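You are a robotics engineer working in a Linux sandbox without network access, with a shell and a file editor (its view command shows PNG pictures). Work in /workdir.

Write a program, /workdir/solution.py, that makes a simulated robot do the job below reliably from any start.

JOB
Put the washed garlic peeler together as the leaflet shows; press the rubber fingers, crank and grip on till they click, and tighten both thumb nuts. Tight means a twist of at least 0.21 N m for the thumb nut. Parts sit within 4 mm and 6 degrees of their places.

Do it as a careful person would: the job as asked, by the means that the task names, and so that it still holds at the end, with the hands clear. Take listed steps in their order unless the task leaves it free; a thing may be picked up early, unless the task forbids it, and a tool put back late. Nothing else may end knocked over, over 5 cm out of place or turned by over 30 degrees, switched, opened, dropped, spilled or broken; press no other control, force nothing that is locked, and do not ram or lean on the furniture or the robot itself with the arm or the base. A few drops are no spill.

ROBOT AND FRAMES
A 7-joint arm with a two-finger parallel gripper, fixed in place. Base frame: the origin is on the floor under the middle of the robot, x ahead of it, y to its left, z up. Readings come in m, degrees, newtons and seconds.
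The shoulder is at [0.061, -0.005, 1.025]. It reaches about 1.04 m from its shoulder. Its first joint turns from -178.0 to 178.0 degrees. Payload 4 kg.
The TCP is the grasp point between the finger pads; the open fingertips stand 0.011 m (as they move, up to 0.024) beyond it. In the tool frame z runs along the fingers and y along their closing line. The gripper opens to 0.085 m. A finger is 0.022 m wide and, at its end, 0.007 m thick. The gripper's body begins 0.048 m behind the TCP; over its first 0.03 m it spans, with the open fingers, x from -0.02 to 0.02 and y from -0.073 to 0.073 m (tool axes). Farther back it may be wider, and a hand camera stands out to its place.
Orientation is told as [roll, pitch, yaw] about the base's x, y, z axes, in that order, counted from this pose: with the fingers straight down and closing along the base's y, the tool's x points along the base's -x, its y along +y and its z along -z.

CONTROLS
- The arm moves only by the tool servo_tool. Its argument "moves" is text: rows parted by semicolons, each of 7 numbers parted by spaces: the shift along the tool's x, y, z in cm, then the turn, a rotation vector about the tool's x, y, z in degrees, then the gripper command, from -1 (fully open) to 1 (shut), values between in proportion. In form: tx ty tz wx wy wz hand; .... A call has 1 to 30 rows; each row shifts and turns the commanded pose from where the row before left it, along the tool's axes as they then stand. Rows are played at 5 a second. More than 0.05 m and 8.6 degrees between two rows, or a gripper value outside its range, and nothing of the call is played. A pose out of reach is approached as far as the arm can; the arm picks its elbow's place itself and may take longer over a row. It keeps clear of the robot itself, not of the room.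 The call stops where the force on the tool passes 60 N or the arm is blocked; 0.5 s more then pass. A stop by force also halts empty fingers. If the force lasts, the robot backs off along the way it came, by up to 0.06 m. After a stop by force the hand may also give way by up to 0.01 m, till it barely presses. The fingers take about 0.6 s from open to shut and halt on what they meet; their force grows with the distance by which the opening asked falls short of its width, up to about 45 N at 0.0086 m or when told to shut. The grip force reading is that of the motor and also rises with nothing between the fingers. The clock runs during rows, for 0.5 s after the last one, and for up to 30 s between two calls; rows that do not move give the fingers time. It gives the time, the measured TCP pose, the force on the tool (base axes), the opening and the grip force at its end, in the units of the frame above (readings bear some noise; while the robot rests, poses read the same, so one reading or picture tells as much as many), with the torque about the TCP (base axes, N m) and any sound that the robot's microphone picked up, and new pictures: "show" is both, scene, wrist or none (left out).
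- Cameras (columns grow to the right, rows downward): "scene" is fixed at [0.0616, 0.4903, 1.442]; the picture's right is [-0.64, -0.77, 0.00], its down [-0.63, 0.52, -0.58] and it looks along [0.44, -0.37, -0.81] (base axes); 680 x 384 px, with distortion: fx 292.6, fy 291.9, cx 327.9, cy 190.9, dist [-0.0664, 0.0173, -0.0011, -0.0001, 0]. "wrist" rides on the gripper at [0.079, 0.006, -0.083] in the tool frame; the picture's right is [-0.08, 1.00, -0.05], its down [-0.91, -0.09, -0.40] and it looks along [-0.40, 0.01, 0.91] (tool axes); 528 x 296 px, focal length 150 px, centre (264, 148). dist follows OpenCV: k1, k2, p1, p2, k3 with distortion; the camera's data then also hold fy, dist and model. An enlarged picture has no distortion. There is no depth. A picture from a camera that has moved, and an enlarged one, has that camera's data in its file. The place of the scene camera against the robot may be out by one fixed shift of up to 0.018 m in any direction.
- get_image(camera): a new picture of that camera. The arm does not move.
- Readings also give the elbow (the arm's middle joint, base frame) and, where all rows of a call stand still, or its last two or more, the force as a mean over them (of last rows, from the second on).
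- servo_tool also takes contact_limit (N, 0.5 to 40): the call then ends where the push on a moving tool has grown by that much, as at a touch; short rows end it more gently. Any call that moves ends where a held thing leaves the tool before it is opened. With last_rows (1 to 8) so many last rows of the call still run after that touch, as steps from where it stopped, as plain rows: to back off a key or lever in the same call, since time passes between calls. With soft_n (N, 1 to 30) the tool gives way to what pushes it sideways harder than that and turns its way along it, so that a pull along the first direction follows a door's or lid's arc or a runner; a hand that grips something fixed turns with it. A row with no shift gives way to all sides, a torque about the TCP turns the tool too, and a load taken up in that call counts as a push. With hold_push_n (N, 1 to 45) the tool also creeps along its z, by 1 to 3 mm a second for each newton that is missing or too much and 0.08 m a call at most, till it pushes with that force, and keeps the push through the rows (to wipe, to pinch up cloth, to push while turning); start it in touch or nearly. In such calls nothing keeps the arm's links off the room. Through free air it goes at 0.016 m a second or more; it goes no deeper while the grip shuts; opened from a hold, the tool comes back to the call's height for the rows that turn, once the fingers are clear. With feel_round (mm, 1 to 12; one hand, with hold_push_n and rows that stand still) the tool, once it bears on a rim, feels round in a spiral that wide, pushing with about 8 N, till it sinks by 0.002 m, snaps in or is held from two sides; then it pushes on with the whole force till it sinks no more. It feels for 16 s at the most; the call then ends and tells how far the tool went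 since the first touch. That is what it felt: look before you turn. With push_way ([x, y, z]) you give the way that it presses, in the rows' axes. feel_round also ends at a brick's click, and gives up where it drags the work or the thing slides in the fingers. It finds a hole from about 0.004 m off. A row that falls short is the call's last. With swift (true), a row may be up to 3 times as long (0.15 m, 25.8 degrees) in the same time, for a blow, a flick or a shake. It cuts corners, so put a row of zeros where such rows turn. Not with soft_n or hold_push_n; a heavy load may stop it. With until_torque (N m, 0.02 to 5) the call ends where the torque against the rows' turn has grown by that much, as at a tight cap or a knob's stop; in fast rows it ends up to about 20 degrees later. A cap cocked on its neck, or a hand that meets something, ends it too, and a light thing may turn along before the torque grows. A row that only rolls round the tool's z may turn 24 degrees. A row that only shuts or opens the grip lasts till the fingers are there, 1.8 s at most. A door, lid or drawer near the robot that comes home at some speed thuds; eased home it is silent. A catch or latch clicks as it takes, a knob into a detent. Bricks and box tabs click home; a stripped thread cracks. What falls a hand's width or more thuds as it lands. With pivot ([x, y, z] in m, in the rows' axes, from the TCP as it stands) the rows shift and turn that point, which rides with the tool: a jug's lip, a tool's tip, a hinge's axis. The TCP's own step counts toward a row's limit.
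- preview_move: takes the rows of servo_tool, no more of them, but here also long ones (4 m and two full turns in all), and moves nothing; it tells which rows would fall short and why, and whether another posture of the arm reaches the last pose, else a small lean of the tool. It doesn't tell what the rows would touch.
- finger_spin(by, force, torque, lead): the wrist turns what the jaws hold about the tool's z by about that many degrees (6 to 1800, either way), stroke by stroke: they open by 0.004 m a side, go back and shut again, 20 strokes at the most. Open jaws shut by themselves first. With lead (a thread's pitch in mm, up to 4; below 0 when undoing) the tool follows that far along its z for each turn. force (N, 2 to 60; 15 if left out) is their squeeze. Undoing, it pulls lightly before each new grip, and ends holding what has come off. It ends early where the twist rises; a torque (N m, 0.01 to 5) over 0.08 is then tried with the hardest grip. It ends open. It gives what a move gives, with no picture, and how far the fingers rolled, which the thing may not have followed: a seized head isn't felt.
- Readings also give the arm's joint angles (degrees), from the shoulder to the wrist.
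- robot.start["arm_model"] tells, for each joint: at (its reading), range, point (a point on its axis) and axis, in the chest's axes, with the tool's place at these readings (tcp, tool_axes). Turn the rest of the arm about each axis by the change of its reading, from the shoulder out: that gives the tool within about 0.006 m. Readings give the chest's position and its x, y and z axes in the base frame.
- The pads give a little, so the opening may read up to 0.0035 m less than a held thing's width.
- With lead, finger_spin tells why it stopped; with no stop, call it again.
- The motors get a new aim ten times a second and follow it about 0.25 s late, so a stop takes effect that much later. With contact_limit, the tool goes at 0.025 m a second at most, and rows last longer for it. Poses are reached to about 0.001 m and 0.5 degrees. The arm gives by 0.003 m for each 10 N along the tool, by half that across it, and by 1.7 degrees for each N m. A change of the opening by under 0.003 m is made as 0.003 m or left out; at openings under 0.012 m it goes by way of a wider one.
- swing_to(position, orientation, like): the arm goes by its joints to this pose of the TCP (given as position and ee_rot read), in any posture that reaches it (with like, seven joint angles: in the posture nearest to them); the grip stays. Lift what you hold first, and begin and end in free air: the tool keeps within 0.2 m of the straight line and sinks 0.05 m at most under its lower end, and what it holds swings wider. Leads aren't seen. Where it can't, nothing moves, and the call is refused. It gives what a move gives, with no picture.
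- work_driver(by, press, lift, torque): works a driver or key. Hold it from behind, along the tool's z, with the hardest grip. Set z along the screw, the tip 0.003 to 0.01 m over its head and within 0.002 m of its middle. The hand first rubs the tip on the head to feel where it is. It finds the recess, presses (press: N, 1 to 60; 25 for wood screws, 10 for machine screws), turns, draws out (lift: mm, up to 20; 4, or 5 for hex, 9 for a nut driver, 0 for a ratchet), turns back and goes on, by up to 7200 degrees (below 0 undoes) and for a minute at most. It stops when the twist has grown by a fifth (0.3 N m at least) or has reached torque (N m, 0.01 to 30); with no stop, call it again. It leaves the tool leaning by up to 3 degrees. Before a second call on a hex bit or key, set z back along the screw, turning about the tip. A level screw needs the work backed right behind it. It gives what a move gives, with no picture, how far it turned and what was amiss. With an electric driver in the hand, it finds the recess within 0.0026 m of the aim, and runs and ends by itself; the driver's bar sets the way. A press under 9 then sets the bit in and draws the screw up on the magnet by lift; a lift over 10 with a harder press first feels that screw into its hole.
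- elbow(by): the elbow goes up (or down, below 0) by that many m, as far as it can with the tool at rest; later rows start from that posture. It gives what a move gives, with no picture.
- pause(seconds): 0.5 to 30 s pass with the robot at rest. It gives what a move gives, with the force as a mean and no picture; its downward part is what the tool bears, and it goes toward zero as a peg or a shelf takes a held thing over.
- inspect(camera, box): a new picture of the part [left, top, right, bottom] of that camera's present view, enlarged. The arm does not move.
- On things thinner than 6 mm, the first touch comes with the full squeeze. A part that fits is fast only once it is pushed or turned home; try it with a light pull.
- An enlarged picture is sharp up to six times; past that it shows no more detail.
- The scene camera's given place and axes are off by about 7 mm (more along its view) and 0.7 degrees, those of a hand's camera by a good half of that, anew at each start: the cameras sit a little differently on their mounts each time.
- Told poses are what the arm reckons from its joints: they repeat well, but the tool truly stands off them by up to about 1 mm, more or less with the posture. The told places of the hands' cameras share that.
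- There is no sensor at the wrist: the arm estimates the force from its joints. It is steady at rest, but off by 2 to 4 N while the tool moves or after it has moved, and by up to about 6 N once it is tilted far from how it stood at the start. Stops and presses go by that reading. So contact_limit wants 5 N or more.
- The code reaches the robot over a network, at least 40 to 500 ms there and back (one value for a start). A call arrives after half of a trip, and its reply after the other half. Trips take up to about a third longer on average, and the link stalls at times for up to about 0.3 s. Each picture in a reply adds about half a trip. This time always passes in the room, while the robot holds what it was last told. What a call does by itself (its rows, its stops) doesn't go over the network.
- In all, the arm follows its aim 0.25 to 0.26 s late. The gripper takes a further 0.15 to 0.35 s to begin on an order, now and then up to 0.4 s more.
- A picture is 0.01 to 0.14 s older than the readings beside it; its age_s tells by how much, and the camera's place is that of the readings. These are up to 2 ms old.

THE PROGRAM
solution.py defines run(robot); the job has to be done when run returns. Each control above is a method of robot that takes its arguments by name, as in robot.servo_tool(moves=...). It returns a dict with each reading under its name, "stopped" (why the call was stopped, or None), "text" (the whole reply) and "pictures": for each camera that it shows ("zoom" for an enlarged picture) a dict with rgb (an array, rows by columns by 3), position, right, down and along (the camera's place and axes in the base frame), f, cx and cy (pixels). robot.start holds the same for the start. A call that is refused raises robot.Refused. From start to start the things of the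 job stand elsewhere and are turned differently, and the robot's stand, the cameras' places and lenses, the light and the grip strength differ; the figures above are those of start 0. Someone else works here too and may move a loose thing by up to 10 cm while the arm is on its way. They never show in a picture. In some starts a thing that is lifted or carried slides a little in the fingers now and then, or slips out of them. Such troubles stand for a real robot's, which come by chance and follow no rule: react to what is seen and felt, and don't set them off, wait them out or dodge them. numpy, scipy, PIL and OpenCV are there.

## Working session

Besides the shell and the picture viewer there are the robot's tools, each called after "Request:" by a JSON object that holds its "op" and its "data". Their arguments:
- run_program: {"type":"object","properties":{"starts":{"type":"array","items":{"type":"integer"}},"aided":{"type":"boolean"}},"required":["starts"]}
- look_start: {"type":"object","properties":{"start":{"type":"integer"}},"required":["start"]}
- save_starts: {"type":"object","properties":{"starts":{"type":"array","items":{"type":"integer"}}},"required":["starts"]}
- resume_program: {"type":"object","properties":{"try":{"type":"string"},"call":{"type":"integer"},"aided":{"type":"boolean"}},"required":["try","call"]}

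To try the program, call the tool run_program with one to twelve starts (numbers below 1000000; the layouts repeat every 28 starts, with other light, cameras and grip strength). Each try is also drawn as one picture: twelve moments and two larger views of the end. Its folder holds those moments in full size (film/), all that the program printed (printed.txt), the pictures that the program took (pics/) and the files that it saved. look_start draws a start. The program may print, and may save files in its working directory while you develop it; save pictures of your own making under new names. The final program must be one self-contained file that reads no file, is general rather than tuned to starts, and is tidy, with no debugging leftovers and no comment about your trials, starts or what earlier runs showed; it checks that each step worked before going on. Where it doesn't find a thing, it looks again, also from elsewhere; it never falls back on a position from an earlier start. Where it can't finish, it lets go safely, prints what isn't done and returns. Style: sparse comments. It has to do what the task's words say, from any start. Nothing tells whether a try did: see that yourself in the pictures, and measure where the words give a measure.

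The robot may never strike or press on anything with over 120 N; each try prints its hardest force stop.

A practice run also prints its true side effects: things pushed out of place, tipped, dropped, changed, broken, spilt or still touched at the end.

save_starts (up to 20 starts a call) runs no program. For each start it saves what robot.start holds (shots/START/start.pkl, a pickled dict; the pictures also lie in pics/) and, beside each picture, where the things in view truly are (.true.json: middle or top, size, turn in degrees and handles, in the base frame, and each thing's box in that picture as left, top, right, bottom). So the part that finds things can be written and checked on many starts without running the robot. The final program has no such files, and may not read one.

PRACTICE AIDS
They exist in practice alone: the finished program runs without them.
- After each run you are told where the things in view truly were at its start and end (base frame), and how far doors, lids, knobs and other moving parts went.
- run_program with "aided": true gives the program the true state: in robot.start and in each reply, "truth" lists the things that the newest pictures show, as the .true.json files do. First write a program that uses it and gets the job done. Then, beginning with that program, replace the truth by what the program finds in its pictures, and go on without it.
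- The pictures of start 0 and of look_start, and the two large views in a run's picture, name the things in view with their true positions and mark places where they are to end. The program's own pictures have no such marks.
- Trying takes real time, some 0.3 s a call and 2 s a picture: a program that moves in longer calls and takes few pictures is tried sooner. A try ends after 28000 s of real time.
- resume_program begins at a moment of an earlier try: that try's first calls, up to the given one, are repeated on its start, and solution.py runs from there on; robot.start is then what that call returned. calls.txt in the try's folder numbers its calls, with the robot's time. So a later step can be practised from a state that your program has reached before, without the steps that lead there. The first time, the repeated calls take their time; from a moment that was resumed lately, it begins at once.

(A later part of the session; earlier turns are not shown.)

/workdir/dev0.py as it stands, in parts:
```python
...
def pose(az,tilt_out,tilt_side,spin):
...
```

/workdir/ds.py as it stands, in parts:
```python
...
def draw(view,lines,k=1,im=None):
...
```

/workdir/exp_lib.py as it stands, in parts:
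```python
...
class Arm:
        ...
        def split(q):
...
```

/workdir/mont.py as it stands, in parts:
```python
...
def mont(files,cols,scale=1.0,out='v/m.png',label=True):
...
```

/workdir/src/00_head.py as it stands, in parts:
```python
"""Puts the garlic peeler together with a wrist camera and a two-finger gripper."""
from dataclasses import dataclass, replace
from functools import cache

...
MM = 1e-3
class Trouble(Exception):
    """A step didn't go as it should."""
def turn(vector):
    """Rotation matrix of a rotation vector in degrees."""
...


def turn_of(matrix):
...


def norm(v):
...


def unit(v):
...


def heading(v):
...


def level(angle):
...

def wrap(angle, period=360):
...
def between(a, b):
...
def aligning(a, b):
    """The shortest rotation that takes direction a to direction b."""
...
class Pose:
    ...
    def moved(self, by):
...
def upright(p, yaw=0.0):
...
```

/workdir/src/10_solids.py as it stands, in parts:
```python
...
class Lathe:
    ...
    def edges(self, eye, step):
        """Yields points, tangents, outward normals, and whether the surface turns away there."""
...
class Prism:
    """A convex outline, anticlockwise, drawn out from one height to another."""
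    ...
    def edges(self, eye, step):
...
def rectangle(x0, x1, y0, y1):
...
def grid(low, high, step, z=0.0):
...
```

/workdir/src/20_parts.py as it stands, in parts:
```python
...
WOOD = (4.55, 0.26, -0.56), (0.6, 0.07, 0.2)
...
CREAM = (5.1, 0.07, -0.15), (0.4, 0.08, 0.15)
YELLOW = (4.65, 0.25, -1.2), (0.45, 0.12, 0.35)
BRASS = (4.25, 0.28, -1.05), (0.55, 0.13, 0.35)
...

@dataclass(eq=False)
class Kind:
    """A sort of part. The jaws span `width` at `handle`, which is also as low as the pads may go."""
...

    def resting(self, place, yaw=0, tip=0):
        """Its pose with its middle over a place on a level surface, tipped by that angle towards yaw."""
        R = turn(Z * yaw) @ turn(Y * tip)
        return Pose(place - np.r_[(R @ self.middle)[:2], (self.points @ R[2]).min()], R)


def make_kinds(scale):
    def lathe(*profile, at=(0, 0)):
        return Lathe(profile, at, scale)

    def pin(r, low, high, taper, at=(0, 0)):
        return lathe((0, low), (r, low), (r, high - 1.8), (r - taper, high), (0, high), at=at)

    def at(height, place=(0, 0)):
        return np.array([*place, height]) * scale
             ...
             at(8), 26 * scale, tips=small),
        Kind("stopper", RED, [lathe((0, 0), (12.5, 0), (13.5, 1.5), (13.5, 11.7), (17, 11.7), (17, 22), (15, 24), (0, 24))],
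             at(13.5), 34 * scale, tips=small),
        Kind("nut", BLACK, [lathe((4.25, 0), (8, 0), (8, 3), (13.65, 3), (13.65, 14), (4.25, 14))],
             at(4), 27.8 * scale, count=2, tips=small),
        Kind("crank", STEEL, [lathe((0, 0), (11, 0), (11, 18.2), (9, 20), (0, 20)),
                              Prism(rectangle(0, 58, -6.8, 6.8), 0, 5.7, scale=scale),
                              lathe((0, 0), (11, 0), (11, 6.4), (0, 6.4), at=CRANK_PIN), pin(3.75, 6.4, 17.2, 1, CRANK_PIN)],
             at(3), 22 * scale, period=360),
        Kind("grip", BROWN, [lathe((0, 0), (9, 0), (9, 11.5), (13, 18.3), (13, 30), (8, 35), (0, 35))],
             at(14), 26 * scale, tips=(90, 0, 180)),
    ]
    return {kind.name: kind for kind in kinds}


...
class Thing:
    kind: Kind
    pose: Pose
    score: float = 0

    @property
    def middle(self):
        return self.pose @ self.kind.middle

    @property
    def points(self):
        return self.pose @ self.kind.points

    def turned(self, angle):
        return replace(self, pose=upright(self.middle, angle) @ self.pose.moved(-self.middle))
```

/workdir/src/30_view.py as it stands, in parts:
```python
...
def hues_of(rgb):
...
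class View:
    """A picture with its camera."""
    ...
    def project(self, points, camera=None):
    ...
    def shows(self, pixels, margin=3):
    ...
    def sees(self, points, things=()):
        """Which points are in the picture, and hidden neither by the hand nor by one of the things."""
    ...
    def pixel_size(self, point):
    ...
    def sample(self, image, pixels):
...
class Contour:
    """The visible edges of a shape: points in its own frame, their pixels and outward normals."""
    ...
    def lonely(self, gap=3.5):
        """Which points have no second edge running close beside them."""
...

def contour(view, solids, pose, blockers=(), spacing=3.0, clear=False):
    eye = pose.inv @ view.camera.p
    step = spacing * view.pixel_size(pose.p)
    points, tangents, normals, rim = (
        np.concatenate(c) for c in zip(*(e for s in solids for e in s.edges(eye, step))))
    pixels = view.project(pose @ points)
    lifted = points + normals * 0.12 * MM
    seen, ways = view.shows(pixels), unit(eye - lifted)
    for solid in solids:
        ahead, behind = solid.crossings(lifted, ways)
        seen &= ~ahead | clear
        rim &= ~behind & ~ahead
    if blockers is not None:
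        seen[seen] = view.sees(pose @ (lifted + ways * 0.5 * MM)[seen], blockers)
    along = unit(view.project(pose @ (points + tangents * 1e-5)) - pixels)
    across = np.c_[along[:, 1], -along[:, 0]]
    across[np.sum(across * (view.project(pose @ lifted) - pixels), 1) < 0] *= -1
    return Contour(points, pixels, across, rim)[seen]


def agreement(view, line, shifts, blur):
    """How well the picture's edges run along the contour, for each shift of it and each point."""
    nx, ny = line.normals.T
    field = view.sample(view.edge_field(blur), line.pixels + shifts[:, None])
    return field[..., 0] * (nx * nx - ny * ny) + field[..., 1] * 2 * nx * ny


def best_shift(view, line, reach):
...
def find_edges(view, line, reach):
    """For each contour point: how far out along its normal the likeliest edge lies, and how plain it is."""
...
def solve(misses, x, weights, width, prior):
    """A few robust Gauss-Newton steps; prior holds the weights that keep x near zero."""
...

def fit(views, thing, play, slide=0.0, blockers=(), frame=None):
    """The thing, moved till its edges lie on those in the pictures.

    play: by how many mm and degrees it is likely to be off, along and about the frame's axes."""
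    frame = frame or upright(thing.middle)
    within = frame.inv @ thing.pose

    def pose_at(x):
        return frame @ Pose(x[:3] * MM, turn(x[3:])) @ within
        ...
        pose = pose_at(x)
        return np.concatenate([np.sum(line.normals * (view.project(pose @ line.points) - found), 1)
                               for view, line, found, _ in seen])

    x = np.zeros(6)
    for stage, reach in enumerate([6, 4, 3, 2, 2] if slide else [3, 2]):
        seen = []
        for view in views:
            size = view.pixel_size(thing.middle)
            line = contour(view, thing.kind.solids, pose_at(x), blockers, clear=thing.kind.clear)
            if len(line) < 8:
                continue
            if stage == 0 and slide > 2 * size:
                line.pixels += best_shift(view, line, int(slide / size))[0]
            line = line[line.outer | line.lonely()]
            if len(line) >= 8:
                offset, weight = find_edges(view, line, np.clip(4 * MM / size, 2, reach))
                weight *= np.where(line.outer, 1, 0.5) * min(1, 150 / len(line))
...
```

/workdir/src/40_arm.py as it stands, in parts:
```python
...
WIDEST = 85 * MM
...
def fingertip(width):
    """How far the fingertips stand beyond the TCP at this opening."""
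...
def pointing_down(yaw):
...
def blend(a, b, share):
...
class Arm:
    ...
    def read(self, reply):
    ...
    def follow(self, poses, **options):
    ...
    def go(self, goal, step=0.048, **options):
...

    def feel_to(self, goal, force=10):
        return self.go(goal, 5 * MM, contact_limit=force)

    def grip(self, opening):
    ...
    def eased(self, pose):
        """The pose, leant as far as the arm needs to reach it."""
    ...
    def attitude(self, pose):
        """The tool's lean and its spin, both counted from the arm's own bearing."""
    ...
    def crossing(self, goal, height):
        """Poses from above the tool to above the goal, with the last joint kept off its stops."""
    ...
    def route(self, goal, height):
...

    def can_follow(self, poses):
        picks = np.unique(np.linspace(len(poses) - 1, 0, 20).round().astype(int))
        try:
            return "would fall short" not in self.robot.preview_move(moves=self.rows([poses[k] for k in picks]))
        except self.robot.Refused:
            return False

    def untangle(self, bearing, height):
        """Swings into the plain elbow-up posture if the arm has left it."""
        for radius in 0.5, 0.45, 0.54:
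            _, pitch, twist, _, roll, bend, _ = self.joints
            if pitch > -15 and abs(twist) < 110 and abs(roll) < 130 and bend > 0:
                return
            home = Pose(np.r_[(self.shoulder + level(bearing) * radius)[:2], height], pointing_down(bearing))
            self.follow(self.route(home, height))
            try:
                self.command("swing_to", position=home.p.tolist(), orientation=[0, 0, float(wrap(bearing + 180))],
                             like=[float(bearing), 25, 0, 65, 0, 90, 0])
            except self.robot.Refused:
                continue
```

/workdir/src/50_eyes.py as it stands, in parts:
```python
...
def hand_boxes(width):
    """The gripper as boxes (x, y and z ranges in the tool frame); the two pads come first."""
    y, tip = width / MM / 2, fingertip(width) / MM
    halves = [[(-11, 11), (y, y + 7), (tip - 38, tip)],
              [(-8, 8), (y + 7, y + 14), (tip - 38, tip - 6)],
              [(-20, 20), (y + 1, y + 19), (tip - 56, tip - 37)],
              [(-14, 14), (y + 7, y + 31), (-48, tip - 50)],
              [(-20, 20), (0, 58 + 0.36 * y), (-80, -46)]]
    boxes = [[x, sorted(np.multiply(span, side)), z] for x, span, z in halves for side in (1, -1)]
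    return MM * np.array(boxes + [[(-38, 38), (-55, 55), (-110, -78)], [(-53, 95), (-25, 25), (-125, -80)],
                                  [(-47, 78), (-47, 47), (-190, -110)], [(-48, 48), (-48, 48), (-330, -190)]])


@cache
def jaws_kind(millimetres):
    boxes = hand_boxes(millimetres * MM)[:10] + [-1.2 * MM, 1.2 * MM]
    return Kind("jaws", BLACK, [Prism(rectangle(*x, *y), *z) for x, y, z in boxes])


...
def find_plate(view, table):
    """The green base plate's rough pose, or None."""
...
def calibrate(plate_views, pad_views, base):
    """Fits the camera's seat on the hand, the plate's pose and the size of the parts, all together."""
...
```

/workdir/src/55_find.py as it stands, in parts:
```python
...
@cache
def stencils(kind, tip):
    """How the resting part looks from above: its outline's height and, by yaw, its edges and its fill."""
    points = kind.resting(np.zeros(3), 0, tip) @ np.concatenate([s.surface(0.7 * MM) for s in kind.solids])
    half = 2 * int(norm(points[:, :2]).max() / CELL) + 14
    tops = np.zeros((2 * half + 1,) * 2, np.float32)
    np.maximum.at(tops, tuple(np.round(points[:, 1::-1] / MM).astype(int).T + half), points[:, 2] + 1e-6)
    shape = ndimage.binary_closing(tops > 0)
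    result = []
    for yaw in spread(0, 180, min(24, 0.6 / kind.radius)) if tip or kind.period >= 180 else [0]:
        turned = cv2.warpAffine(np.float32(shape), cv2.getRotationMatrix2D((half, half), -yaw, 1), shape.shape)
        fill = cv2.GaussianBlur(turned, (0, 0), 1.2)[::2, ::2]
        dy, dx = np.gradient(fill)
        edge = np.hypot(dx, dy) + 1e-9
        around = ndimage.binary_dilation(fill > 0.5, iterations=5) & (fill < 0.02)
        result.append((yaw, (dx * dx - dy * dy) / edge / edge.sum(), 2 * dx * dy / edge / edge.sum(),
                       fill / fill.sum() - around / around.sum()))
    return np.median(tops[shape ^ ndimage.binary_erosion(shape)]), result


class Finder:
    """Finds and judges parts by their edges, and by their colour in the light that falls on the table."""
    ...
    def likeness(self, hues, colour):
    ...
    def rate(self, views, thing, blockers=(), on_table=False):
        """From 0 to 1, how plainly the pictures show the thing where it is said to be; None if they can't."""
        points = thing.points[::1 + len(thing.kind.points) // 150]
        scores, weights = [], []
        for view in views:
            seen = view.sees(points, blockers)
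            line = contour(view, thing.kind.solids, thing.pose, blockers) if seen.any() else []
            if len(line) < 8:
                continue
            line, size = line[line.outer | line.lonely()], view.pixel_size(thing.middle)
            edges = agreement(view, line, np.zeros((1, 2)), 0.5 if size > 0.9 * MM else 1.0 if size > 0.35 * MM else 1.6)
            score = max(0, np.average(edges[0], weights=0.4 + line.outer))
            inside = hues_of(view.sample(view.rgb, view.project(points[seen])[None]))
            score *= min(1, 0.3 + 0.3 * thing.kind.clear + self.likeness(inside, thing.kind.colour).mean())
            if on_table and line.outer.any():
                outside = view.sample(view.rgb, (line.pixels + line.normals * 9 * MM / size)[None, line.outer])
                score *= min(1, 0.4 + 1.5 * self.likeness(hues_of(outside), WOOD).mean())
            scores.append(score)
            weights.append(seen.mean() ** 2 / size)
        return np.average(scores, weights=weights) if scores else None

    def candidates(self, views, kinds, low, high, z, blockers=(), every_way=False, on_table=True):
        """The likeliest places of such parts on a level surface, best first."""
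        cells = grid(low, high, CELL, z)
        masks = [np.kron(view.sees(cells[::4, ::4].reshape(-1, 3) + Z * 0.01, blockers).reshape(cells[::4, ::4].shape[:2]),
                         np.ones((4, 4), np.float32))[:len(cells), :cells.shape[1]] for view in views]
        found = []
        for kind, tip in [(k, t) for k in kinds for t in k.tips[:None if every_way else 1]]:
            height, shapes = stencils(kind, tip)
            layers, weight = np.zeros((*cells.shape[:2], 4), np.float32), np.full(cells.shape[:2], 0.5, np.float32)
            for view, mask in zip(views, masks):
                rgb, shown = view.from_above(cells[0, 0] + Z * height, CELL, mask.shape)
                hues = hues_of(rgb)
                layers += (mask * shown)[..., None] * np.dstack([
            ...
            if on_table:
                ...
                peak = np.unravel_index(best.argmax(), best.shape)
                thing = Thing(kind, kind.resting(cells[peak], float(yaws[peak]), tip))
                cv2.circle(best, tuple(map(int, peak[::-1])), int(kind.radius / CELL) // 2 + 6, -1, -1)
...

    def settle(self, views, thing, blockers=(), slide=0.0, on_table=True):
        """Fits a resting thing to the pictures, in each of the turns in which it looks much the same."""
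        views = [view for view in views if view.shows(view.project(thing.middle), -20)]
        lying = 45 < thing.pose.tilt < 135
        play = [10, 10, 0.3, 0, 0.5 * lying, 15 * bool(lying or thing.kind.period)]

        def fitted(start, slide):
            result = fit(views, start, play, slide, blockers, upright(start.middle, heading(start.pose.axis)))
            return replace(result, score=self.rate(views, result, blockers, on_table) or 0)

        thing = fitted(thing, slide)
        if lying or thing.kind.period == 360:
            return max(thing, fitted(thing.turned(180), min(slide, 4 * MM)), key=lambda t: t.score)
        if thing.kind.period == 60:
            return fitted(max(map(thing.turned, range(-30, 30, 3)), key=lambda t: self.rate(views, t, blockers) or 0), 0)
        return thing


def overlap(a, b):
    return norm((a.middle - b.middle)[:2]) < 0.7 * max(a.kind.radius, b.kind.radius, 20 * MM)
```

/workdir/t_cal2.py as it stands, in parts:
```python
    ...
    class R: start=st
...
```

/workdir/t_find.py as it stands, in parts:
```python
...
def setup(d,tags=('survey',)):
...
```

```bash
cd /workdir && python - <<'EOF'
s=open('src/20_parts.py').read()
old=s[s.index("    def resting("):s.index("def make_kinds")]
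s=s.replace(old,'''    def resting(self, R):
        """Its pose when it rests on the level in this attitude, with its middle over the origin."""
        return Pose(-np.r_[(R @ self.middle)[:2], (self.points @ R[2]).min()], R)


''')
s=s.replace("at(3), 22 * scale, period=360","at(7), 22 * scale, period=360")
s=s.replace('''@dataclass(eq=False)
class Thing:''','''def leaflet_kind(width):
    return Kind("leaflet", PAPER, [Prism(rectangle(-width / 2, width / 2, 0, 0.715 * width), -2 * MM, 0)])


@dataclass(eq=False)
class Thing:''')
s=s.replace("YELLOW = ","PAPER = (4.9, 0.07, -0.12), (0.6, 0.1, 0.15)\nYELLOW = ")
s=s.replace('''    def turned(self, angle):
        return replace(self, pose=upright(self.middle, angle) @ self.pose.moved(-self.middle))
''','''    @property
    def lying(self):
        return 45 < self.pose.tilt < 135

    def carried(self, motion):
        return replace(self, pose=motion @ self.pose)

    def turned(self, angle):
        return self.carried(about(self.middle, angle))
''')
open('src/20_parts.py','w').write(s)

s=open('src/00_head.py').read()
s+='''def about(point, yaw):
    """The motion that turns things round the vertical through a point."""
    return upright(point, yaw) @ upright(-point)


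'''
open('src/00_head.py','w').write(s)

s=open('src/30_view.py').read()
s=s[:s.index("def fit(")]+'''def fit(views, things, frame, play, slide=0.0, blockers=()):
    """The motion that lays the edges of the things, as one body, on those in the pictures.

    play: by how many mm and degrees they are likely to be off, along and about the frame's axes."""
    def motion_of(x):
        return frame @ Pose(x[:3] * MM, turn(x[3:])) @ frame.inv

    def misses(x):
        change = motion_of(x) @ motion.inv
        return np.concatenate([np.sum(line.normals * (view.project(change @ line.points) - found), 1)
                               for view, line, found, _ in seen])

    x = np.zeros(6)
    for stage, reach in enumerate([6, 4, 3, 2, 2] if slide else [3, 2]):
        seen, motion = [], motion_of(x)
        for view in views:
            size = view.pixel_size(frame.p)
            line = outline(view, [thing.carried(motion) for thing in things], blockers)
            if len(line) < 8:
                continue
            if stage == 0 and slide > 2 * size:
                line.pixels += best_shift(view, line, int(slide / size))[0]
            offset, weight = find_edges(view, line, np.clip(4 * MM / size, 2, reach))
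            weight *= np.where(line.outer, 1, 0.5) * min(1, 150 / len(line))
            seen.append((view, line, line.pixels + line.normals * offset[:, None], weight))
        if seen:
            x = solve(misses, x, np.concatenate([s[-1] for s in seen]), reach / 2, 1 / (np.square(play) + 1e-6))
    return motion_of(x)


'''
s=s.replace('''def agreement(view''','''def outline(view, things, blockers=()):
    """The plain edges of some things, with their points in the base frame."""
    parts = []
    for thing in things:
        others = [other for other in [*things, *blockers] if other is not thing]
        line = contour(view, thing.kind.solids, thing.pose, others)
        parts.append((thing.pose @ line.points, line.pixels, line.normals, line.outer))
    line = Contour(*map(np.concatenate, zip(*parts)))
    return line[line.outer | line.lonely()]


def agreement(view''')
s=s.replace(", spacing=3.0, clear=False):",", spacing=3.0):").replace("seen &= ~ahead | clear","seen &= ~ahead")
open('src/30_view.py','w').write(s)

s=open('src/55_find.py').read()
s=s.replace("kind.resting(np.zeros(3), 0, tip)","kind.resting(turn(Y * tip))")
s=s.replace("kind.resting(cells[peak], float(yaws[peak]), tip)","upright(cells[peak], yaws[peak]) @ kind.resting(turn(Y * tip))")
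s=s.replace("line = contour(view, thing.kind.solids, thing.pose, blockers) if seen.any() else []","line = outline(view, [thing], blockers) if seen.any() else []")
s=s.replace("            line, size = line[line.outer | line.lonely()], view.pixel_size(thing.middle)\n","            size = view.pixel_size(thing.middle)\n")
s=s.replace('''            edges = agreement(view, line, np.zeros((1, 2)), 0.5 if size > 0.9 * MM else 1.0 if size > 0.35 * MM else 1.6)
            score = max(0, np.average(edges[0], weights=0.4 + line.outer))
''','''            score = max(0, np.average(plainness(view, line, size), weights=0.4 + line.outer))
''')
s=s.replace('''@cache
def stencils''','''def plainness(view, line, size):
    blur = 0.5 if size > 0.9 * MM else 1.0 if size > 0.35 * MM else 1.6
    return agreement(view, line, np.zeros((1, 2)), blur)[0] if len(line) else np.zeros(0)


def peg_turn(view, rotor, fingers, blockers):
    """By how much the rotor has turned, give or take a sixth of a turn."""
    pegs = replace(rotor, kind=replace(rotor.kind, solids=rotor.kind.solids[1:]))
    size = view.pixel_size(rotor.pose.p)

    def support(angle):
        line = outline(view, [thing.carried(about(rotor.pose.p, angle)) for thing in [pegs, *fingers]], blockers)
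        return plainness(view, line, size).sum() / (len(line) + 20)

    rough = max(range(-30, 30, 3), key=support)
    return max(rough + np.arange(0, 360, 60), key=lambda angle: support(angle) - 0.02 * (angle != rough))


@cache
def stencils''')
old=s[s.index("    def settle("):s.index("def overlap")]
s=s.replace(old,'''    def settle(self, views, thing, blockers=(), slide=0.0, on_table=True):
        """Fits a resting thing to the pictures, both ways round if it has two ends."""
        views = [view for view in views if view.shows(view.project(thing.middle), -20)]
        play = [10, 10, 0.3, 0, 0.5 * thing.lying, 15 * bool(thing.lying or thing.kind.period)]

        def fitted(start, slide):
            frame = upright(start.middle, heading(start.pose.axis))
            result = start.carried(fit(views, [start], frame, play, slide, blockers))
            return replace(result, score=self.rate(views, result, blockers, on_table) or 0)

        thing = fitted(thing, slide)
        if thing.lying or thing.kind.period == 360:
            return max(thing, fitted(thing.turned(180), min(slide, 4 * MM)), key=lambda t: t.score)
        return thing

    def leaflet(self, views, shoulder, bearing, table):
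        """The leaning board: paper within its edges and table beside them."""
        lean = Pose(np.zeros(3), turn(X * 60))
        hues = [hues_of(view.rgb) for view in views]
        papers = [self.likeness(h, PAPER) - self.likeness(h, WOOD) for h in hues]
        run = np.linspace(0.04, 0.96, 8)[:, None]
        edge = lean @ np.r_[(run - 0.5) * X, run * Y * 0.4 - X / 2, run * Y * 0.4 + X / 2]
        out = lean @ np.repeat([-Y, -X, X], len(run), 0)

        def scores(guesses, gap):
            x, y, yaw, width = guesses.T[..., None, None]
            total, count = 0, 30
            local = np.concatenate([edge * width - out * gap, edge * width + out * gap], 1)
            along, back = level(yaw[..., 0]), level(yaw[..., 0] + 90)
            points = x * X + y * Y + local[..., :1] * along + local[..., 1:2] * back + (local[..., 2:] + table) * Z
            for view, paper in zip(views, papers):
                pixels = view.project(points)
                inner, outer = np.split(view.sample(paper, pixels), 2, 1)
                shown = np.logical_and(*np.split(view.shows(pixels), 2, 1))
                total, count = total + ((inner - outer) * shown).sum(1), count + shown.sum(1)
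            return total / count

        r, a, yaw = (v.ravel() for v in np.meshgrid(np.arange(0.45, 1.0, 0.025), bearing + np.arange(-50, 50, 2.5),
                                                    np.arange(-60, 61, 8)))
        guesses = np.c_[(shoulder + level(a) * r[:, None])[:, :2], a + yaw - 90, np.full_like(r, 0.42)]
        chance = np.random.default_rng(0)
        for gap in 0.025, 0.02, 0.014, 0.01, 0.007, 0.005, 0.004:
            best = guesses[np.argsort(-scores(guesses, gap))[:20]]
            guesses = np.repeat(best, 60, 0) + chance.normal(size=(1200, 4)) * [0.5, 0.5, 130, 0.5] * gap
            guesses[:, 3] = np.clip(guesses[:, 3], 0.36, 0.48)
        x, y, yaw, width = best[0]
        return Thing(leaflet_kind(width), upright([x, y, table], yaw) @ lean, scores(best[:1], 0.006)[0])


''')
open('src/55_find.py','w').write(s)
s=open('src/50_eyes.py').read()
s=s.replace("[(-20, 20), (y + 1, y + 19), (tip - 56, tip - 37)]","[(-18, 18), (y + 1, y + 15), (tip - 56, tip - 38)]")
open('src/50_eyes.py','w').write(s)
EOF
cat > t_leaf.py <<'EOF'
from t_find import *
ims=[];out={}
for d in RUNS:
    st,o,T,V,B,K,F,E=setup(d);t0=time.time()
    L=F.leaflet(V,np.array([.06,0,1.025]),heading(B.p-[.06,0,0]),B.p[2]);out[d]=(L.kind.points[:,0].max()*2,L.pose.p,L.pose.R)
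    print(d[-3:],'%.1fs'%(time.time()-t0),np.round(L.pose.p,3).tolist(),round(L.pose.yaw,1),round(L.kind.points[:,0].max()*2,3),round(L.score,2))
    v=views(st,o,'wide',E)[0];ims.append(draw(v,[outline(v,[L])])[:150,60:460])
mont(ims,4);pickle.dump(out,open('leaf.pkl','wb'))
EOF
export OMP_NUM_THREADS=1; python t_leaf.py; python t_find.py 0
```

```text
100 0.4s [0.68, 0.453, 0.746] -54.1 0.432 0.91
101 0.4s [0.691, -0.126, 0.738] -89.6 0.46 0.94
102 0.4s [0.757, -0.023, 0.744] -85.4 0.4 1.17
103 0.4s [0.787, -0.058, 0.737] -83.9 0.402 1.11
104 0.4s [0.752, 0.238, 0.738] -85.2 0.434 0.85
106 0.4s [0.591, 0.605, 0.74] -46.8 0.418 0.89
107 0.4s [0.729, 0.012, 0.742] -86.2 0.455 1.02
108 0.4s [0.685, -0.238, 0.743] -94.2 0.428 0.77
109 0.4s [0.722, 0.029, 0.744] -86.1 0.439 1.13
110 0.4s [0.738, 0.339, 0.738] -86.3 0.442 0.74
111 0.4s [0.534, 0.6, 0.737] -46.7 0.436 0.75
113 0.4s [0.464, 0.622, 0.747] 29.9 0.4 0.35
114 0.3s [0.622, 0.562, 0.738] -44.4 0.414 0.95
115 0.4s [0.637, 0.459, 0.733] -40.7 0.447 1.07
117 0.4s [0.706, -0.199, 0.744] -88.2 0.399 0.97
119 0.4s [0.747, -0.093, 0.74] -90.6 0.411 1.05
120 0.4s [0.708, -0.293, 0.746] -105.1 0.407 1.04
122 0.4s [-0.007, 0.749, 0.749] 5.9 0.413 0.71
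123 0.4s [0.721, 0.031, 0.739] -86.2 0.415 1.13
124 0.4s [0.675, 0.439, 0.748] -47.9 0.444 0.8
125 0.4s [0.657, 0.532, 0.745] -41.0 0.416 0.78
126 0.4s [0.727, 0.497, 0.739] -38.4 0.393 0.85
133 0.4s [0.583, 0.539, 0.739] -41.9 0.46 0.86
100 6s  pa .86/.38 co .80/.52 ro .85/.31 fi .91 fi .90 fi .90 fi .89 fi .87 fi .81/.27 dr .85/.13 li .93/.46 bu .70/.60 st .93/.42 nu .89 nu .85/.25 cr .78/.28 gr .82/.20
```

```bash
cd /workdir && export OMP_NUM_THREADS=1; python t_leaf.py >/dev/null
```

```text
(no output)
```

View /workdir/v/m.png

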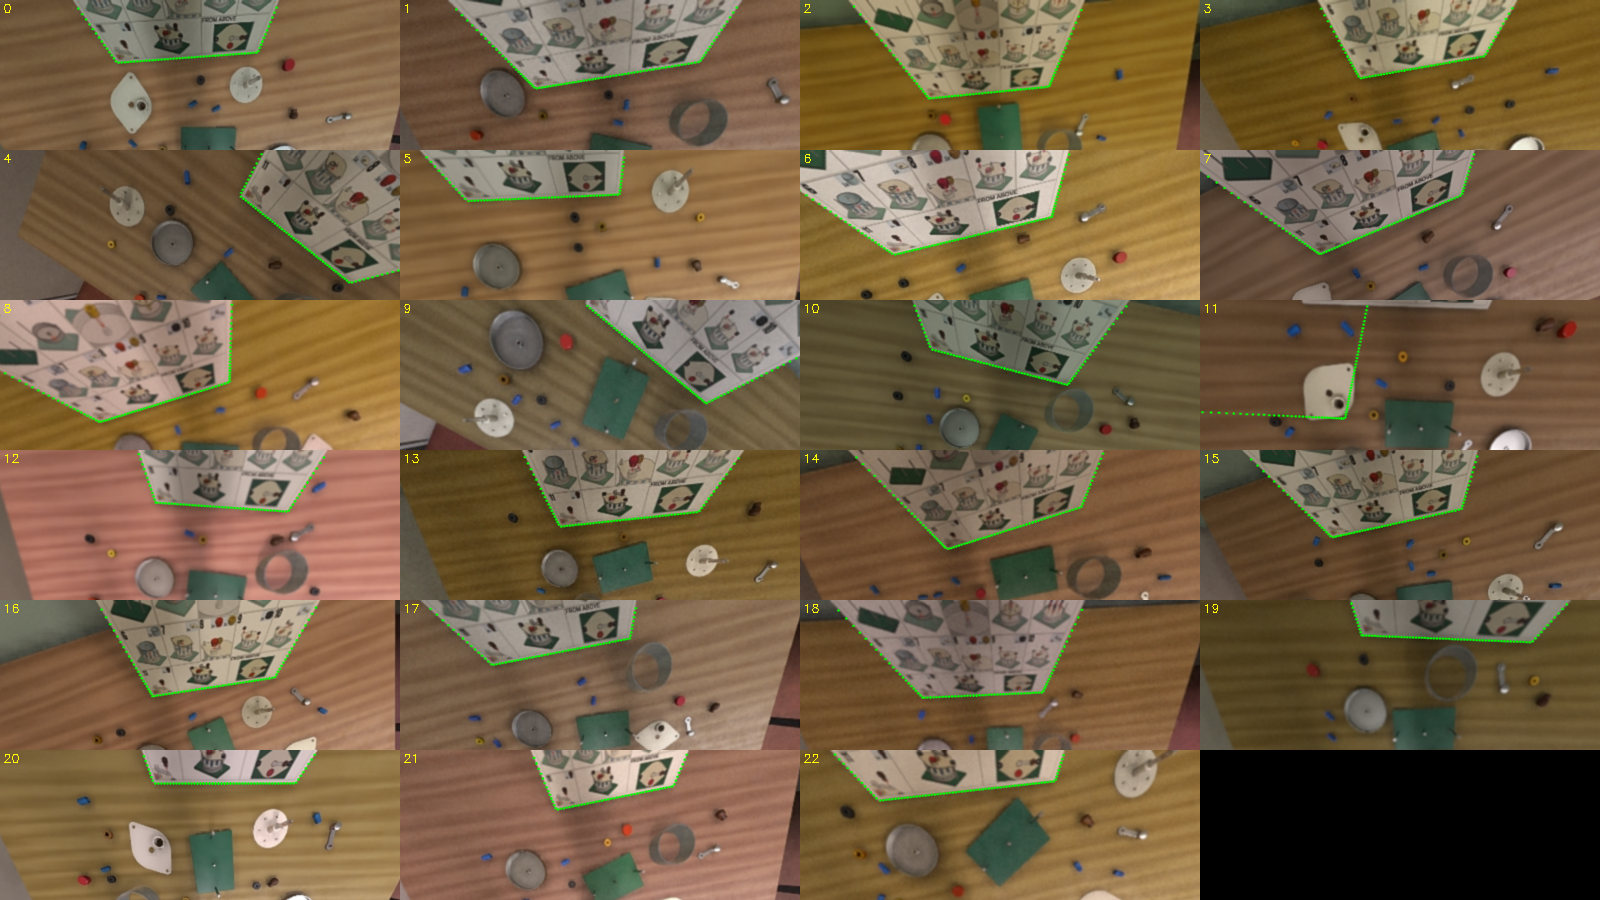

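```bash
cd /workdir && cat >> src/50_eyes.py <<'EOF'
class Eyes:
    def __init__(self, robot, arm):
        self.robot, self.arm = robot, arm
        self.lens = View(robot.start["pictures"]["wrist"])
        self.mount, self.error = arm.first_pose.inv @ self.lens.told, upright([0, 0, 0])

    def with_hand(self, view, tool):
        view.tool, view.width = tool, self.arm.width
        view.hand = [Thing(jaws_kind(round(view.width / MM)), tool)]
        return view

    def imagine(self, tool):
        """What the camera would cover with the tool at this pose."""
        view = copy(self.lens)
        view.camera = tool @ self.mount @ self.error
        return self.with_hand(view, tool)

    def zoom(self, box):
        reply = self.robot.inspect(camera="wrist", box=[int(v) for v in box])
        view = View(reply["pictures"]["zoom"], self.error)
        return self.with_hand(view, view.told @ self.mount.inv)

    def overview(self):
        return self.zoom(np.tile(self.lens.size, 2) * [0.197, 0, 0.803, 0.61])

    def look(self, points, margin=0.012):
        view = self.imagine(self.arm.pose)
        pixels, pad = view.project(points), margin / view.pixel_size(points.mean(0))
        low = np.clip(pixels.min(0) - pad, 0, view.size - 30)
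        return self.zoom([*low, *np.clip(pixels.max(0) + pad + 1, low + 30, view.size)])


EOF
sed -i 's/^from dataclasses import dataclass, replace/from copy import copy\nfrom dataclasses import dataclass, replace/' src/00_head.py
cat > src/60_bench.py <<'EOF'
# ---------------------------------------------------------------- what lies where

WORK_DEPTH = 0.283  # rough guess of the table's depth under the shoulder, good only for aiming the first pictures
LOOKOUT = 0.36
SEEN = 0.42


def ring(point, radius):
    return point + level(np.arange(0, 360, 30.0)) * radius


class Bench:
    """Knows what lies where, keeps that up to date by looking, and moves the hand clear of it."""

    def __init__(self, robot):
        self.robot, self.arm = robot, Arm(robot)
        self.eyes = Eyes(robot, self.arm)
        self.table = self.arm.shoulder[2] - WORK_DEPTH
        self.loose, self.built, self.boards, self.mistakes = [], [], [], []
        self.held = None

    def others(self, *things):
        return [other for other in self.loose + self.built + self.boards if other not in things]

    def cloud(self, *without):
        return np.concatenate([np.zeros((0, 3)), *(thing.points for thing in self.others(*without))])

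    def part(self, name):
        return next(thing for thing in self.built if thing.kind.name == name)

    def missing(self):
        have = [thing.kind for thing in [*self.loose, *self.built, self.held] if thing]
        return [kind for kind in self.kinds.values() if have.count(kind) < kind.count]

    def travel(self, goal):
        """Up, across and down; a long way leads over everything, as things may have been moved."""
        arm, cloud, boxes = self.arm, self.cloud(), hand_boxes(max(self.arm.width, self.arm.opening))
        if self.held:
            boxes = np.r_[boxes, [np.c_[self.held.points.min(0), self.held.points.max(0)]]]
        else:
            arm.untangle(arm.bearing(goal.p), self.table + LOOKOUT)
        floor = self.table
        if norm((goal.p - arm.pose.p)[:2]) > 0.13:
            floor = max((thing.points[:, 2].max() for thing in self.loose + self.built), default=np.inf)
        for height in self.table + np.arange(0.06, LOOKOUT + 0.01, 0.02):
            poses = map(arm.eased, arm.crossing(goal, height)) if height > floor else [None]
            if all(q and lowest(boxes, q) > floor + 0.02 and gaps(boxes, q, cloud).min() > 0.018 for q in poses):
                break
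        stop = arm.follow(arm.route(goal, height) + [arm.eased(goal)])
        if stop:
            raise Trouble(f"the arm was stopped on its way: {stop}")

    def lookout(self, bearing, radius, lean=0):
        place = np.r_[(self.arm.shoulder + level(bearing) * radius)[:2], self.table + LOOKOUT]
        self.travel(Pose(place, turn(Z * bearing) @ turn(-Y * lean) @ pointing_down(0)))

    def tour(self, bearing, spread=1.0):
        """Stops at places from which the whole table is seen."""
        side = spread * (1 if wrap(self.arm.bearing(self.arm.pose.p) - bearing) < 0 else -1)
        for radius, angle, lean in (0.35, -42, 0), (0.35, 0, 0), (0.35, 42, 0), (0.55, 28, 20), (0.55, 0, 20), (0.55, -28, 20):
            yield self.lookout(bearing + angle * side, radius, lean)

    def spot_base(self):
        for bearing in None, 0, 50, -50, 100, -100:
            if bearing is not None:
                self.lookout(bearing, 0.45, 15)
            for camera in "scene", "wrist":
                base = find_plate(View(self.robot.get_image(camera=camera)["pictures"][camera]), self.table)
                if base and norm(base.p - self.arm.shoulder) < 1:
                    return base
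        raise Trouble("the base isn't found")

    def get_bearings(self):
        """Calibrates the camera on the base and the jaws, which gives the table's height too, and finds all things."""
        base, eyes = self.spot_base(), self.eyes
        bearing = self.arm.bearing(base.p)
        views, plates, pads = [], [], []
        for _ in self.tour(bearing):
            views.append(eyes.overview())
            plates.append(eyes.look(ring(base.p, 0.14)))
        guesses = [guess for guess in (find_plate(view, self.table) for view in views) if guess] or [base]
        base = min(guesses, key=lambda a: sum(norm(a.p - b.p) for b in guesses))
        for spin, self.arm.opening in (-120, WIDEST), (0, 0.05), (120, 0.018):
            self.travel(Pose(base.p + Z * 0.18, pointing_down(bearing + spin)))
            plates.append(eyes.look(ring(base.p, 0.13)))
            pads.append(eyes.look(self.arm.pose @ corners(hand_boxes(self.arm.width)[:2]), 0.006))
        eyes.error, base, self.scale, quality = calibrate(plates, pads, base)
        if quality < 0.7:
            raise Trouble("the pictures of the base don't agree")
        for view in views:
            view.camera = view.told @ eyes.error
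        self.table, self.kinds, self.finder = base.p[2], make_kinds(self.scale), Finder(views, base)
        self.built = [Thing(self.kinds["base"], base)]
        self.take_stock(views)
        self.known_table = cv2.convexHull(np.float32([thing.middle[:2] for thing in self.loose + self.built]))

    def take_stock(self, views):
        bearing = self.arm.bearing(self.built[0].middle)
        leaflet = self.finder.leaflet(views, self.arm.shoulder, bearing, self.table)
        self.boards, self.loose = [leaflet] if leaflet.score > 0.5 else self.boards, []
        fan = np.concatenate([self.arm.shoulder + level(bearing + np.arange(-70, 71, 10)) * r for r in (0.15, 0.97)])
        self.collect(views, fan, every_way=False)
        self.collect(views, fan, every_way=True)

    def collect(self, views, area, every_way):
        """Adds the missing parts that the pictures show within the area."""
        if not self.missing():
            return
        for thing in self.finder.candidates(views, self.missing(), area.min(0), area.max(0), self.table,
                                            self.built + self.boards, every_way):
            taken = self.loose + [other for other in self.mistakes if other.kind is thing.kind]
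            if thing.score > SEEN and thing.kind in self.missing() and not any(overlap(thing, t) for t in taken):
                self.loose.append(thing)

    def review(self, place):
        """Checks from where the hand is that things round a place still lie there; finds those that were moved."""
        view = self.eyes.look(ring(place, 0.17))
        for thing in [t for t in self.loose if norm(t.middle - place) < 0.17 + t.kind.radius]:
            others = self.others(thing)
            if view.sees(thing.points[::9], others).mean() > 0.7 and (self.finder.rate([view], thing, others) or 0) < 0.3:
                self.loose.remove(thing)
        self.collect([view], ring(place, 0.25), every_way=True)

    def search(self, place):
        """Looks for missing parts round a place, and then over the whole table."""
        bearing, radius = self.arm.bearing(place), norm((place - self.arm.shoulder)[:2])
        place, views = np.r_[place[:2], self.table], []
        for side in -1, 1:
            self.lookout(bearing + side * 6 / radius, np.clip(radius - 0.1, 0.33, 0.6), 20 * (radius > 0.4))
            views.append(self.eyes.look(ring(place, 0.2)))
        self.collect(views, ring(place, 0.3), every_way=True)
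        for spread in 1.3, 0.7:
            if self.missing():
                self.take_stock([self.eyes.overview() for _ in self.tour(self.arm.bearing(self.built[0].middle), spread)])

    def examine(self, thing):
        """A close look at a loose thing; tells whether it is there."""
        view = self.eyes.look(thing.points)
        found = self.finder.settle([view], thing, self.others(thing), slide=8 * MM, on_table=False)
        thing.pose, thing.score = found.pose, found.score
        return found.score > SEEN

    def free_spots(self, thing):
        """A few bare places on the table within easy reach, with their costs."""
        hull = self.known_table[:, 0]
        cells = grid(hull.min(0), hull.max(0), 0.015, self.table).reshape(-1, 3)
        inside = np.array([cv2.pointPolygonTest(self.known_table, tuple(cell[:2]), True) for cell in cells])
        room = cKDTree(self.cloud(thing)[::3, :2]).query(cells[:, :2], distance_upper_bound=0.2)[0] - thing.kind.radius
        costs = (np.maximum(0, 0.07 - room) / 0.03) ** 2 + np.maximum(0, 0.04 - inside) / 0.04
        costs += ((norm((cells - self.arm.shoulder)[:, :2]) - 0.47) / 0.16) ** 4 + norm(cells - thing.middle) / 0.25
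        costs[(inside < 0) | (room < 0.012)] = np.inf
        spots = []
        while len(spots) < 3 and np.isfinite(costs.min()):
            spots.append((costs.min(), cells[costs.argmin()]))
            costs[norm(cells - spots[-1][1]) < 0.07] = np.inf
        return spots


EOF
python - <<'EOF'
s=open('/workdir/src/50_eyes.py').read()
s=s.replace('''@cache
def jaws_kind''','''def corners(boxes):
    return np.array([[x, y, z] for xs, ys, zs in boxes for x in xs for y in ys for z in zs])


def lowest(boxes, tool):
    return tool.p[2] + (boxes * tool.R[2][:, None]).min(2).sum(1).min()


def gaps(boxes, tool, cloud, far=0.025):
    """For each box, how far it stays from the nearest point."""
    points = tool.inv @ cloud[cloud[:, 2] > lowest(boxes, tool) - far]
    for k in 1, 0, 2:
        points = points[(points[:, k] > boxes[:, k].min() - far) & (points[:, k] < boxes[:, k].max() + far)]
    out = np.maximum(0, np.maximum(boxes[..., 0] - points[:, None], points[:, None] - boxes[..., 1]))
    return np.sqrt(np.einsum("ijk,ijk->ij", out, out).min(0, initial=far ** 2))


@cache
def jaws_kind''')
open('/workdir/src/50_eyes.py','w').write(s)
s=open('/workdir/src/40_arm.py').read()
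old=s[s.index("    def can_follow"):s.index("    def untangle")]
s=s.replace(old,"")
s=s.replace('''    def feel_to(self, goal, force=10):
        return self.go(goal, 5 * MM, contact_limit=force)
''','''    def feel_to(self, goal, force=8, careful=0.0):
        """Goes till it touches: slowly over the first, careful stretch and over the last few millimetres."""
        length = norm(goal.p - self.aim.p) + 1e-9
        first = blend(self.aim, goal, min(1, careful / length))
        last = blend(self.aim, goal, min(1, max(careful, length - 5 * MM) / length))
        poses = line(self.aim, first, 2 * MM) + line(first, last, 5 * MM) + line(last, goal, 2 * MM)
        return self.follow(poses, contact_limit=force)
''')
open('/workdir/src/40_arm.py','w').write(s)
EOF
cat > src/70_plan.py <<'EOF'
# ---------------------------------------------------------------- planning grasps

SLACK = 14 * MM
STEEPEST = 61


@dataclass
class Grasp:
    """A tool pose, the width between the jaws there, and the thing's pose in the tool frame."""
    tool: Pose
    width: float
    hold: Pose


def pad_reach(R, way, width):
    """How far the rounded pads stand out from the TCP in that direction."""
    x, _, z = way @ R
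    return (fingertip(width) - 5 * MM) * z + 6 * MM * abs(x) + 5 * MM * np.hypot(x, z)


def grasps(thing):
    """Yields the ways to take a resting thing, with their costs. The jaws always close on the level."""
    kind, pose = thing.kind, thing.pose
    foot = np.r_[thing.middle[:2], thing.points[:, 2].min() + 1.5 * MM]

    def over(point, R, width):
        p = point - R[:, 2] * (fingertip(width) - 7 * MM)
        return Pose(np.r_[p[:2], point[2] + pad_reach(R, -Z, width)], R)

    for pitch in 0, 15, -15, 30, -30, 38, -38, 45, -45, 52, -52, 60, -60:
        cost = abs(pitch) / 30 * (1 if pitch > 0 else 1.5)
        if thing.lying:
            for twist, quarter in product((0, 15, -15), range(4)):
                lined_up = thing.turned(twist).pose
                R = pointing_down(heading(lined_up.axis) + 90 * quarter) @ turn(Y * pitch)
                width = kind.height if quarter % 2 else kind.width
                tool = over(foot + Z * max(0, kind.radius - 11 * MM), R, width)
                if quarter % 2 == 0:
                    ahead = (lined_up @ kind.handle - tool.p) @ lined_up.axis + pad_reach(R, -lined_up.axis, width)
                    tool = tool.moved(lined_up.axis * ahead)
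                yield cost / 2 + abs(twist) / 6 + quarter % 2, Grasp(tool, width, tool.inv @ lined_up)
        elif abs(pitch) <= 45:
            for yaw in range(0, 360, 15):
                R = pointing_down(pose.yaw * bool(kind.period) + yaw) @ turn(Y * pitch)
                points = [pose @ kind.handle if pose.tilt < 45 else foot]
                if kind.name == "drum":
                    points = [pose.p + Z * kind.handle[2] + R[:, 1] * kind.handle[1] * side for side in (1, -1)]
                for point in points:
                    tool = over(point, R, kind.width)
                    x, y, _ = tool.inv @ thing.middle if kind.period == 360 else (0, 0, 0)
                    yield cost + (abs(y) + max(x, 0) / 2) / 0.025, Grasp(tool, kind.width, tool.inv @ pose)


class Planner:
    def __init__(self, bench):
        self.bench, self.arm, self.failed = bench, bench.arm, []

    def effort(self, tool):
        strain = max(self.arm.strain(tool), (abs(self.arm.attitude(tool)[3]) - 70) / 95)
        again = sum(norm(tool.p - q.p) < 0.03 and norm(turn_of(tool.R.T @ q.R)) < 20 for q in self.failed)
        return 3 * strain ** 2 + 4 * again if strain < 1 else np.inf

    def crowding(self, tool, width, cloud):
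        boxes = hand_boxes(width)
        boxes[:2, 2, 1] -= 2.5 * MM
        if lowest(boxes[6:], tool) < self.bench.table + 8 * MM:
            return np.inf
        wrist = self.arm.wrist(tool)
        high = cloud[cloud[:, 2] > self.arm.shoulder[2] + min(wrist[2], 0) - 0.06] - self.arm.shoulder
        if (norm(high - np.clip(high @ wrist / (wrist @ wrist), 0, 1)[:, None] * wrist) < 0.06).any():
            return np.inf
        room = gaps(boxes, tool, cloud)
        wanted = np.where(np.arange(len(room)) < 6, 10, 20) * MM
        return 4 * np.sum(np.maximum(0, 1 - room / wanted) ** 2) if room.min() > 1.2 * MM else np.inf

    def destination(self, held, width, goals, cloud, limit=np.inf):
        """The cheapest of the goals for a thing that is held so: its cost and pose."""
        best, options = (np.inf, None), []
        for cost, goal, rise in goals(held):
            tool = goal @ held.pose.inv
            options.append((cost + self.effort(tool.moved(Z * rise)), goal, tool))
        for cost, goal, tool in sorted(options, key=lambda option: option[0]):
            if cost >= min(best[0], limit):
                break
            best = min(best, (cost + self.crowding(tool, width + 8 * MM, cloud), goal), key=lambda option: option[0])
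        return best

    def grasp(self, thing, goals):
        """The best grasp with which the thing can also be set down at one of the goals, or None."""
        cloud, own = self.bench.cloud(thing), thing.points[thing.kind.points[:, 2] > thing.kind.handle[2]]
        options = []
        for cost, grasp in grasps(thing):
            if next(goals(Thing(thing.kind, grasp.hold)), None):
                options.append((cost + self.effort(grasp.tool), grasp))
        best, choice, tried = np.inf, None, 0
        for cost, grasp in sorted(options, key=lambda option: option[0]):
            if cost + 0.1 * tried >= best:
                break
            pads = grasp.tool @ (Z * fingertip(grasp.width))
            beyond = own[norm((own - pads)[:, :2]) > 0.04]
            cost += self.crowding(grasp.tool, grasp.width + SLACK, np.r_[cloud, beyond])
            if cost < best:
                cost += self.destination(Thing(thing.kind, grasp.hold), grasp.width, goals, cloud, best - cost)[0]
                tried += 1
            if cost < best:
                best, choice, tried = cost, grasp, 0
        return choice

    def table_goals(self, thing):
        """Goals on the bare table: upright, or else lying so that it can be stood up next."""
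        spots = self.bench.free_spots(thing)

        def goals(held):
            axis = held.pose.axis
            ways_up = [(0, axis)]
            if 90 in held.kind.tips and abs(axis[2]) < 0.9:
                ways_up.append((8, unit(axis * axis[2] - Z)))
            for extra, up in ways_up:
                lean = between(up, -Z)
                rest = held.kind.resting(aligning(up, Z) @ held.pose.R)
                for (cost, spot), yaw in product(spots * int(lean < STEEPEST), range(0, 360, 20)):
                    goal = upright(spot, yaw) @ rest
                    yield cost + extra + (lean / 45) ** 2 + 5 * abs(goal.axis @ level(self.arm.bearing(spot))), goal, 0

        return goals


EOF
sed -i 's/^from functools import cache/from functools import cache\nfrom itertools import product/' src/00_head.py
python - <<'EOF'
import numpy as np
exec(open('/workdir/src/00_head.py').read());exec(open('/workdir/src/40_arm.py').read())
print(pointing_down(0)@turn(Y*30))
EOF
```

```text
[[ 0.8660254  0.         0.5      ]
 [ 0.        -1.         0.       ]
 [ 0.5        0.        -0.8660254]]
```

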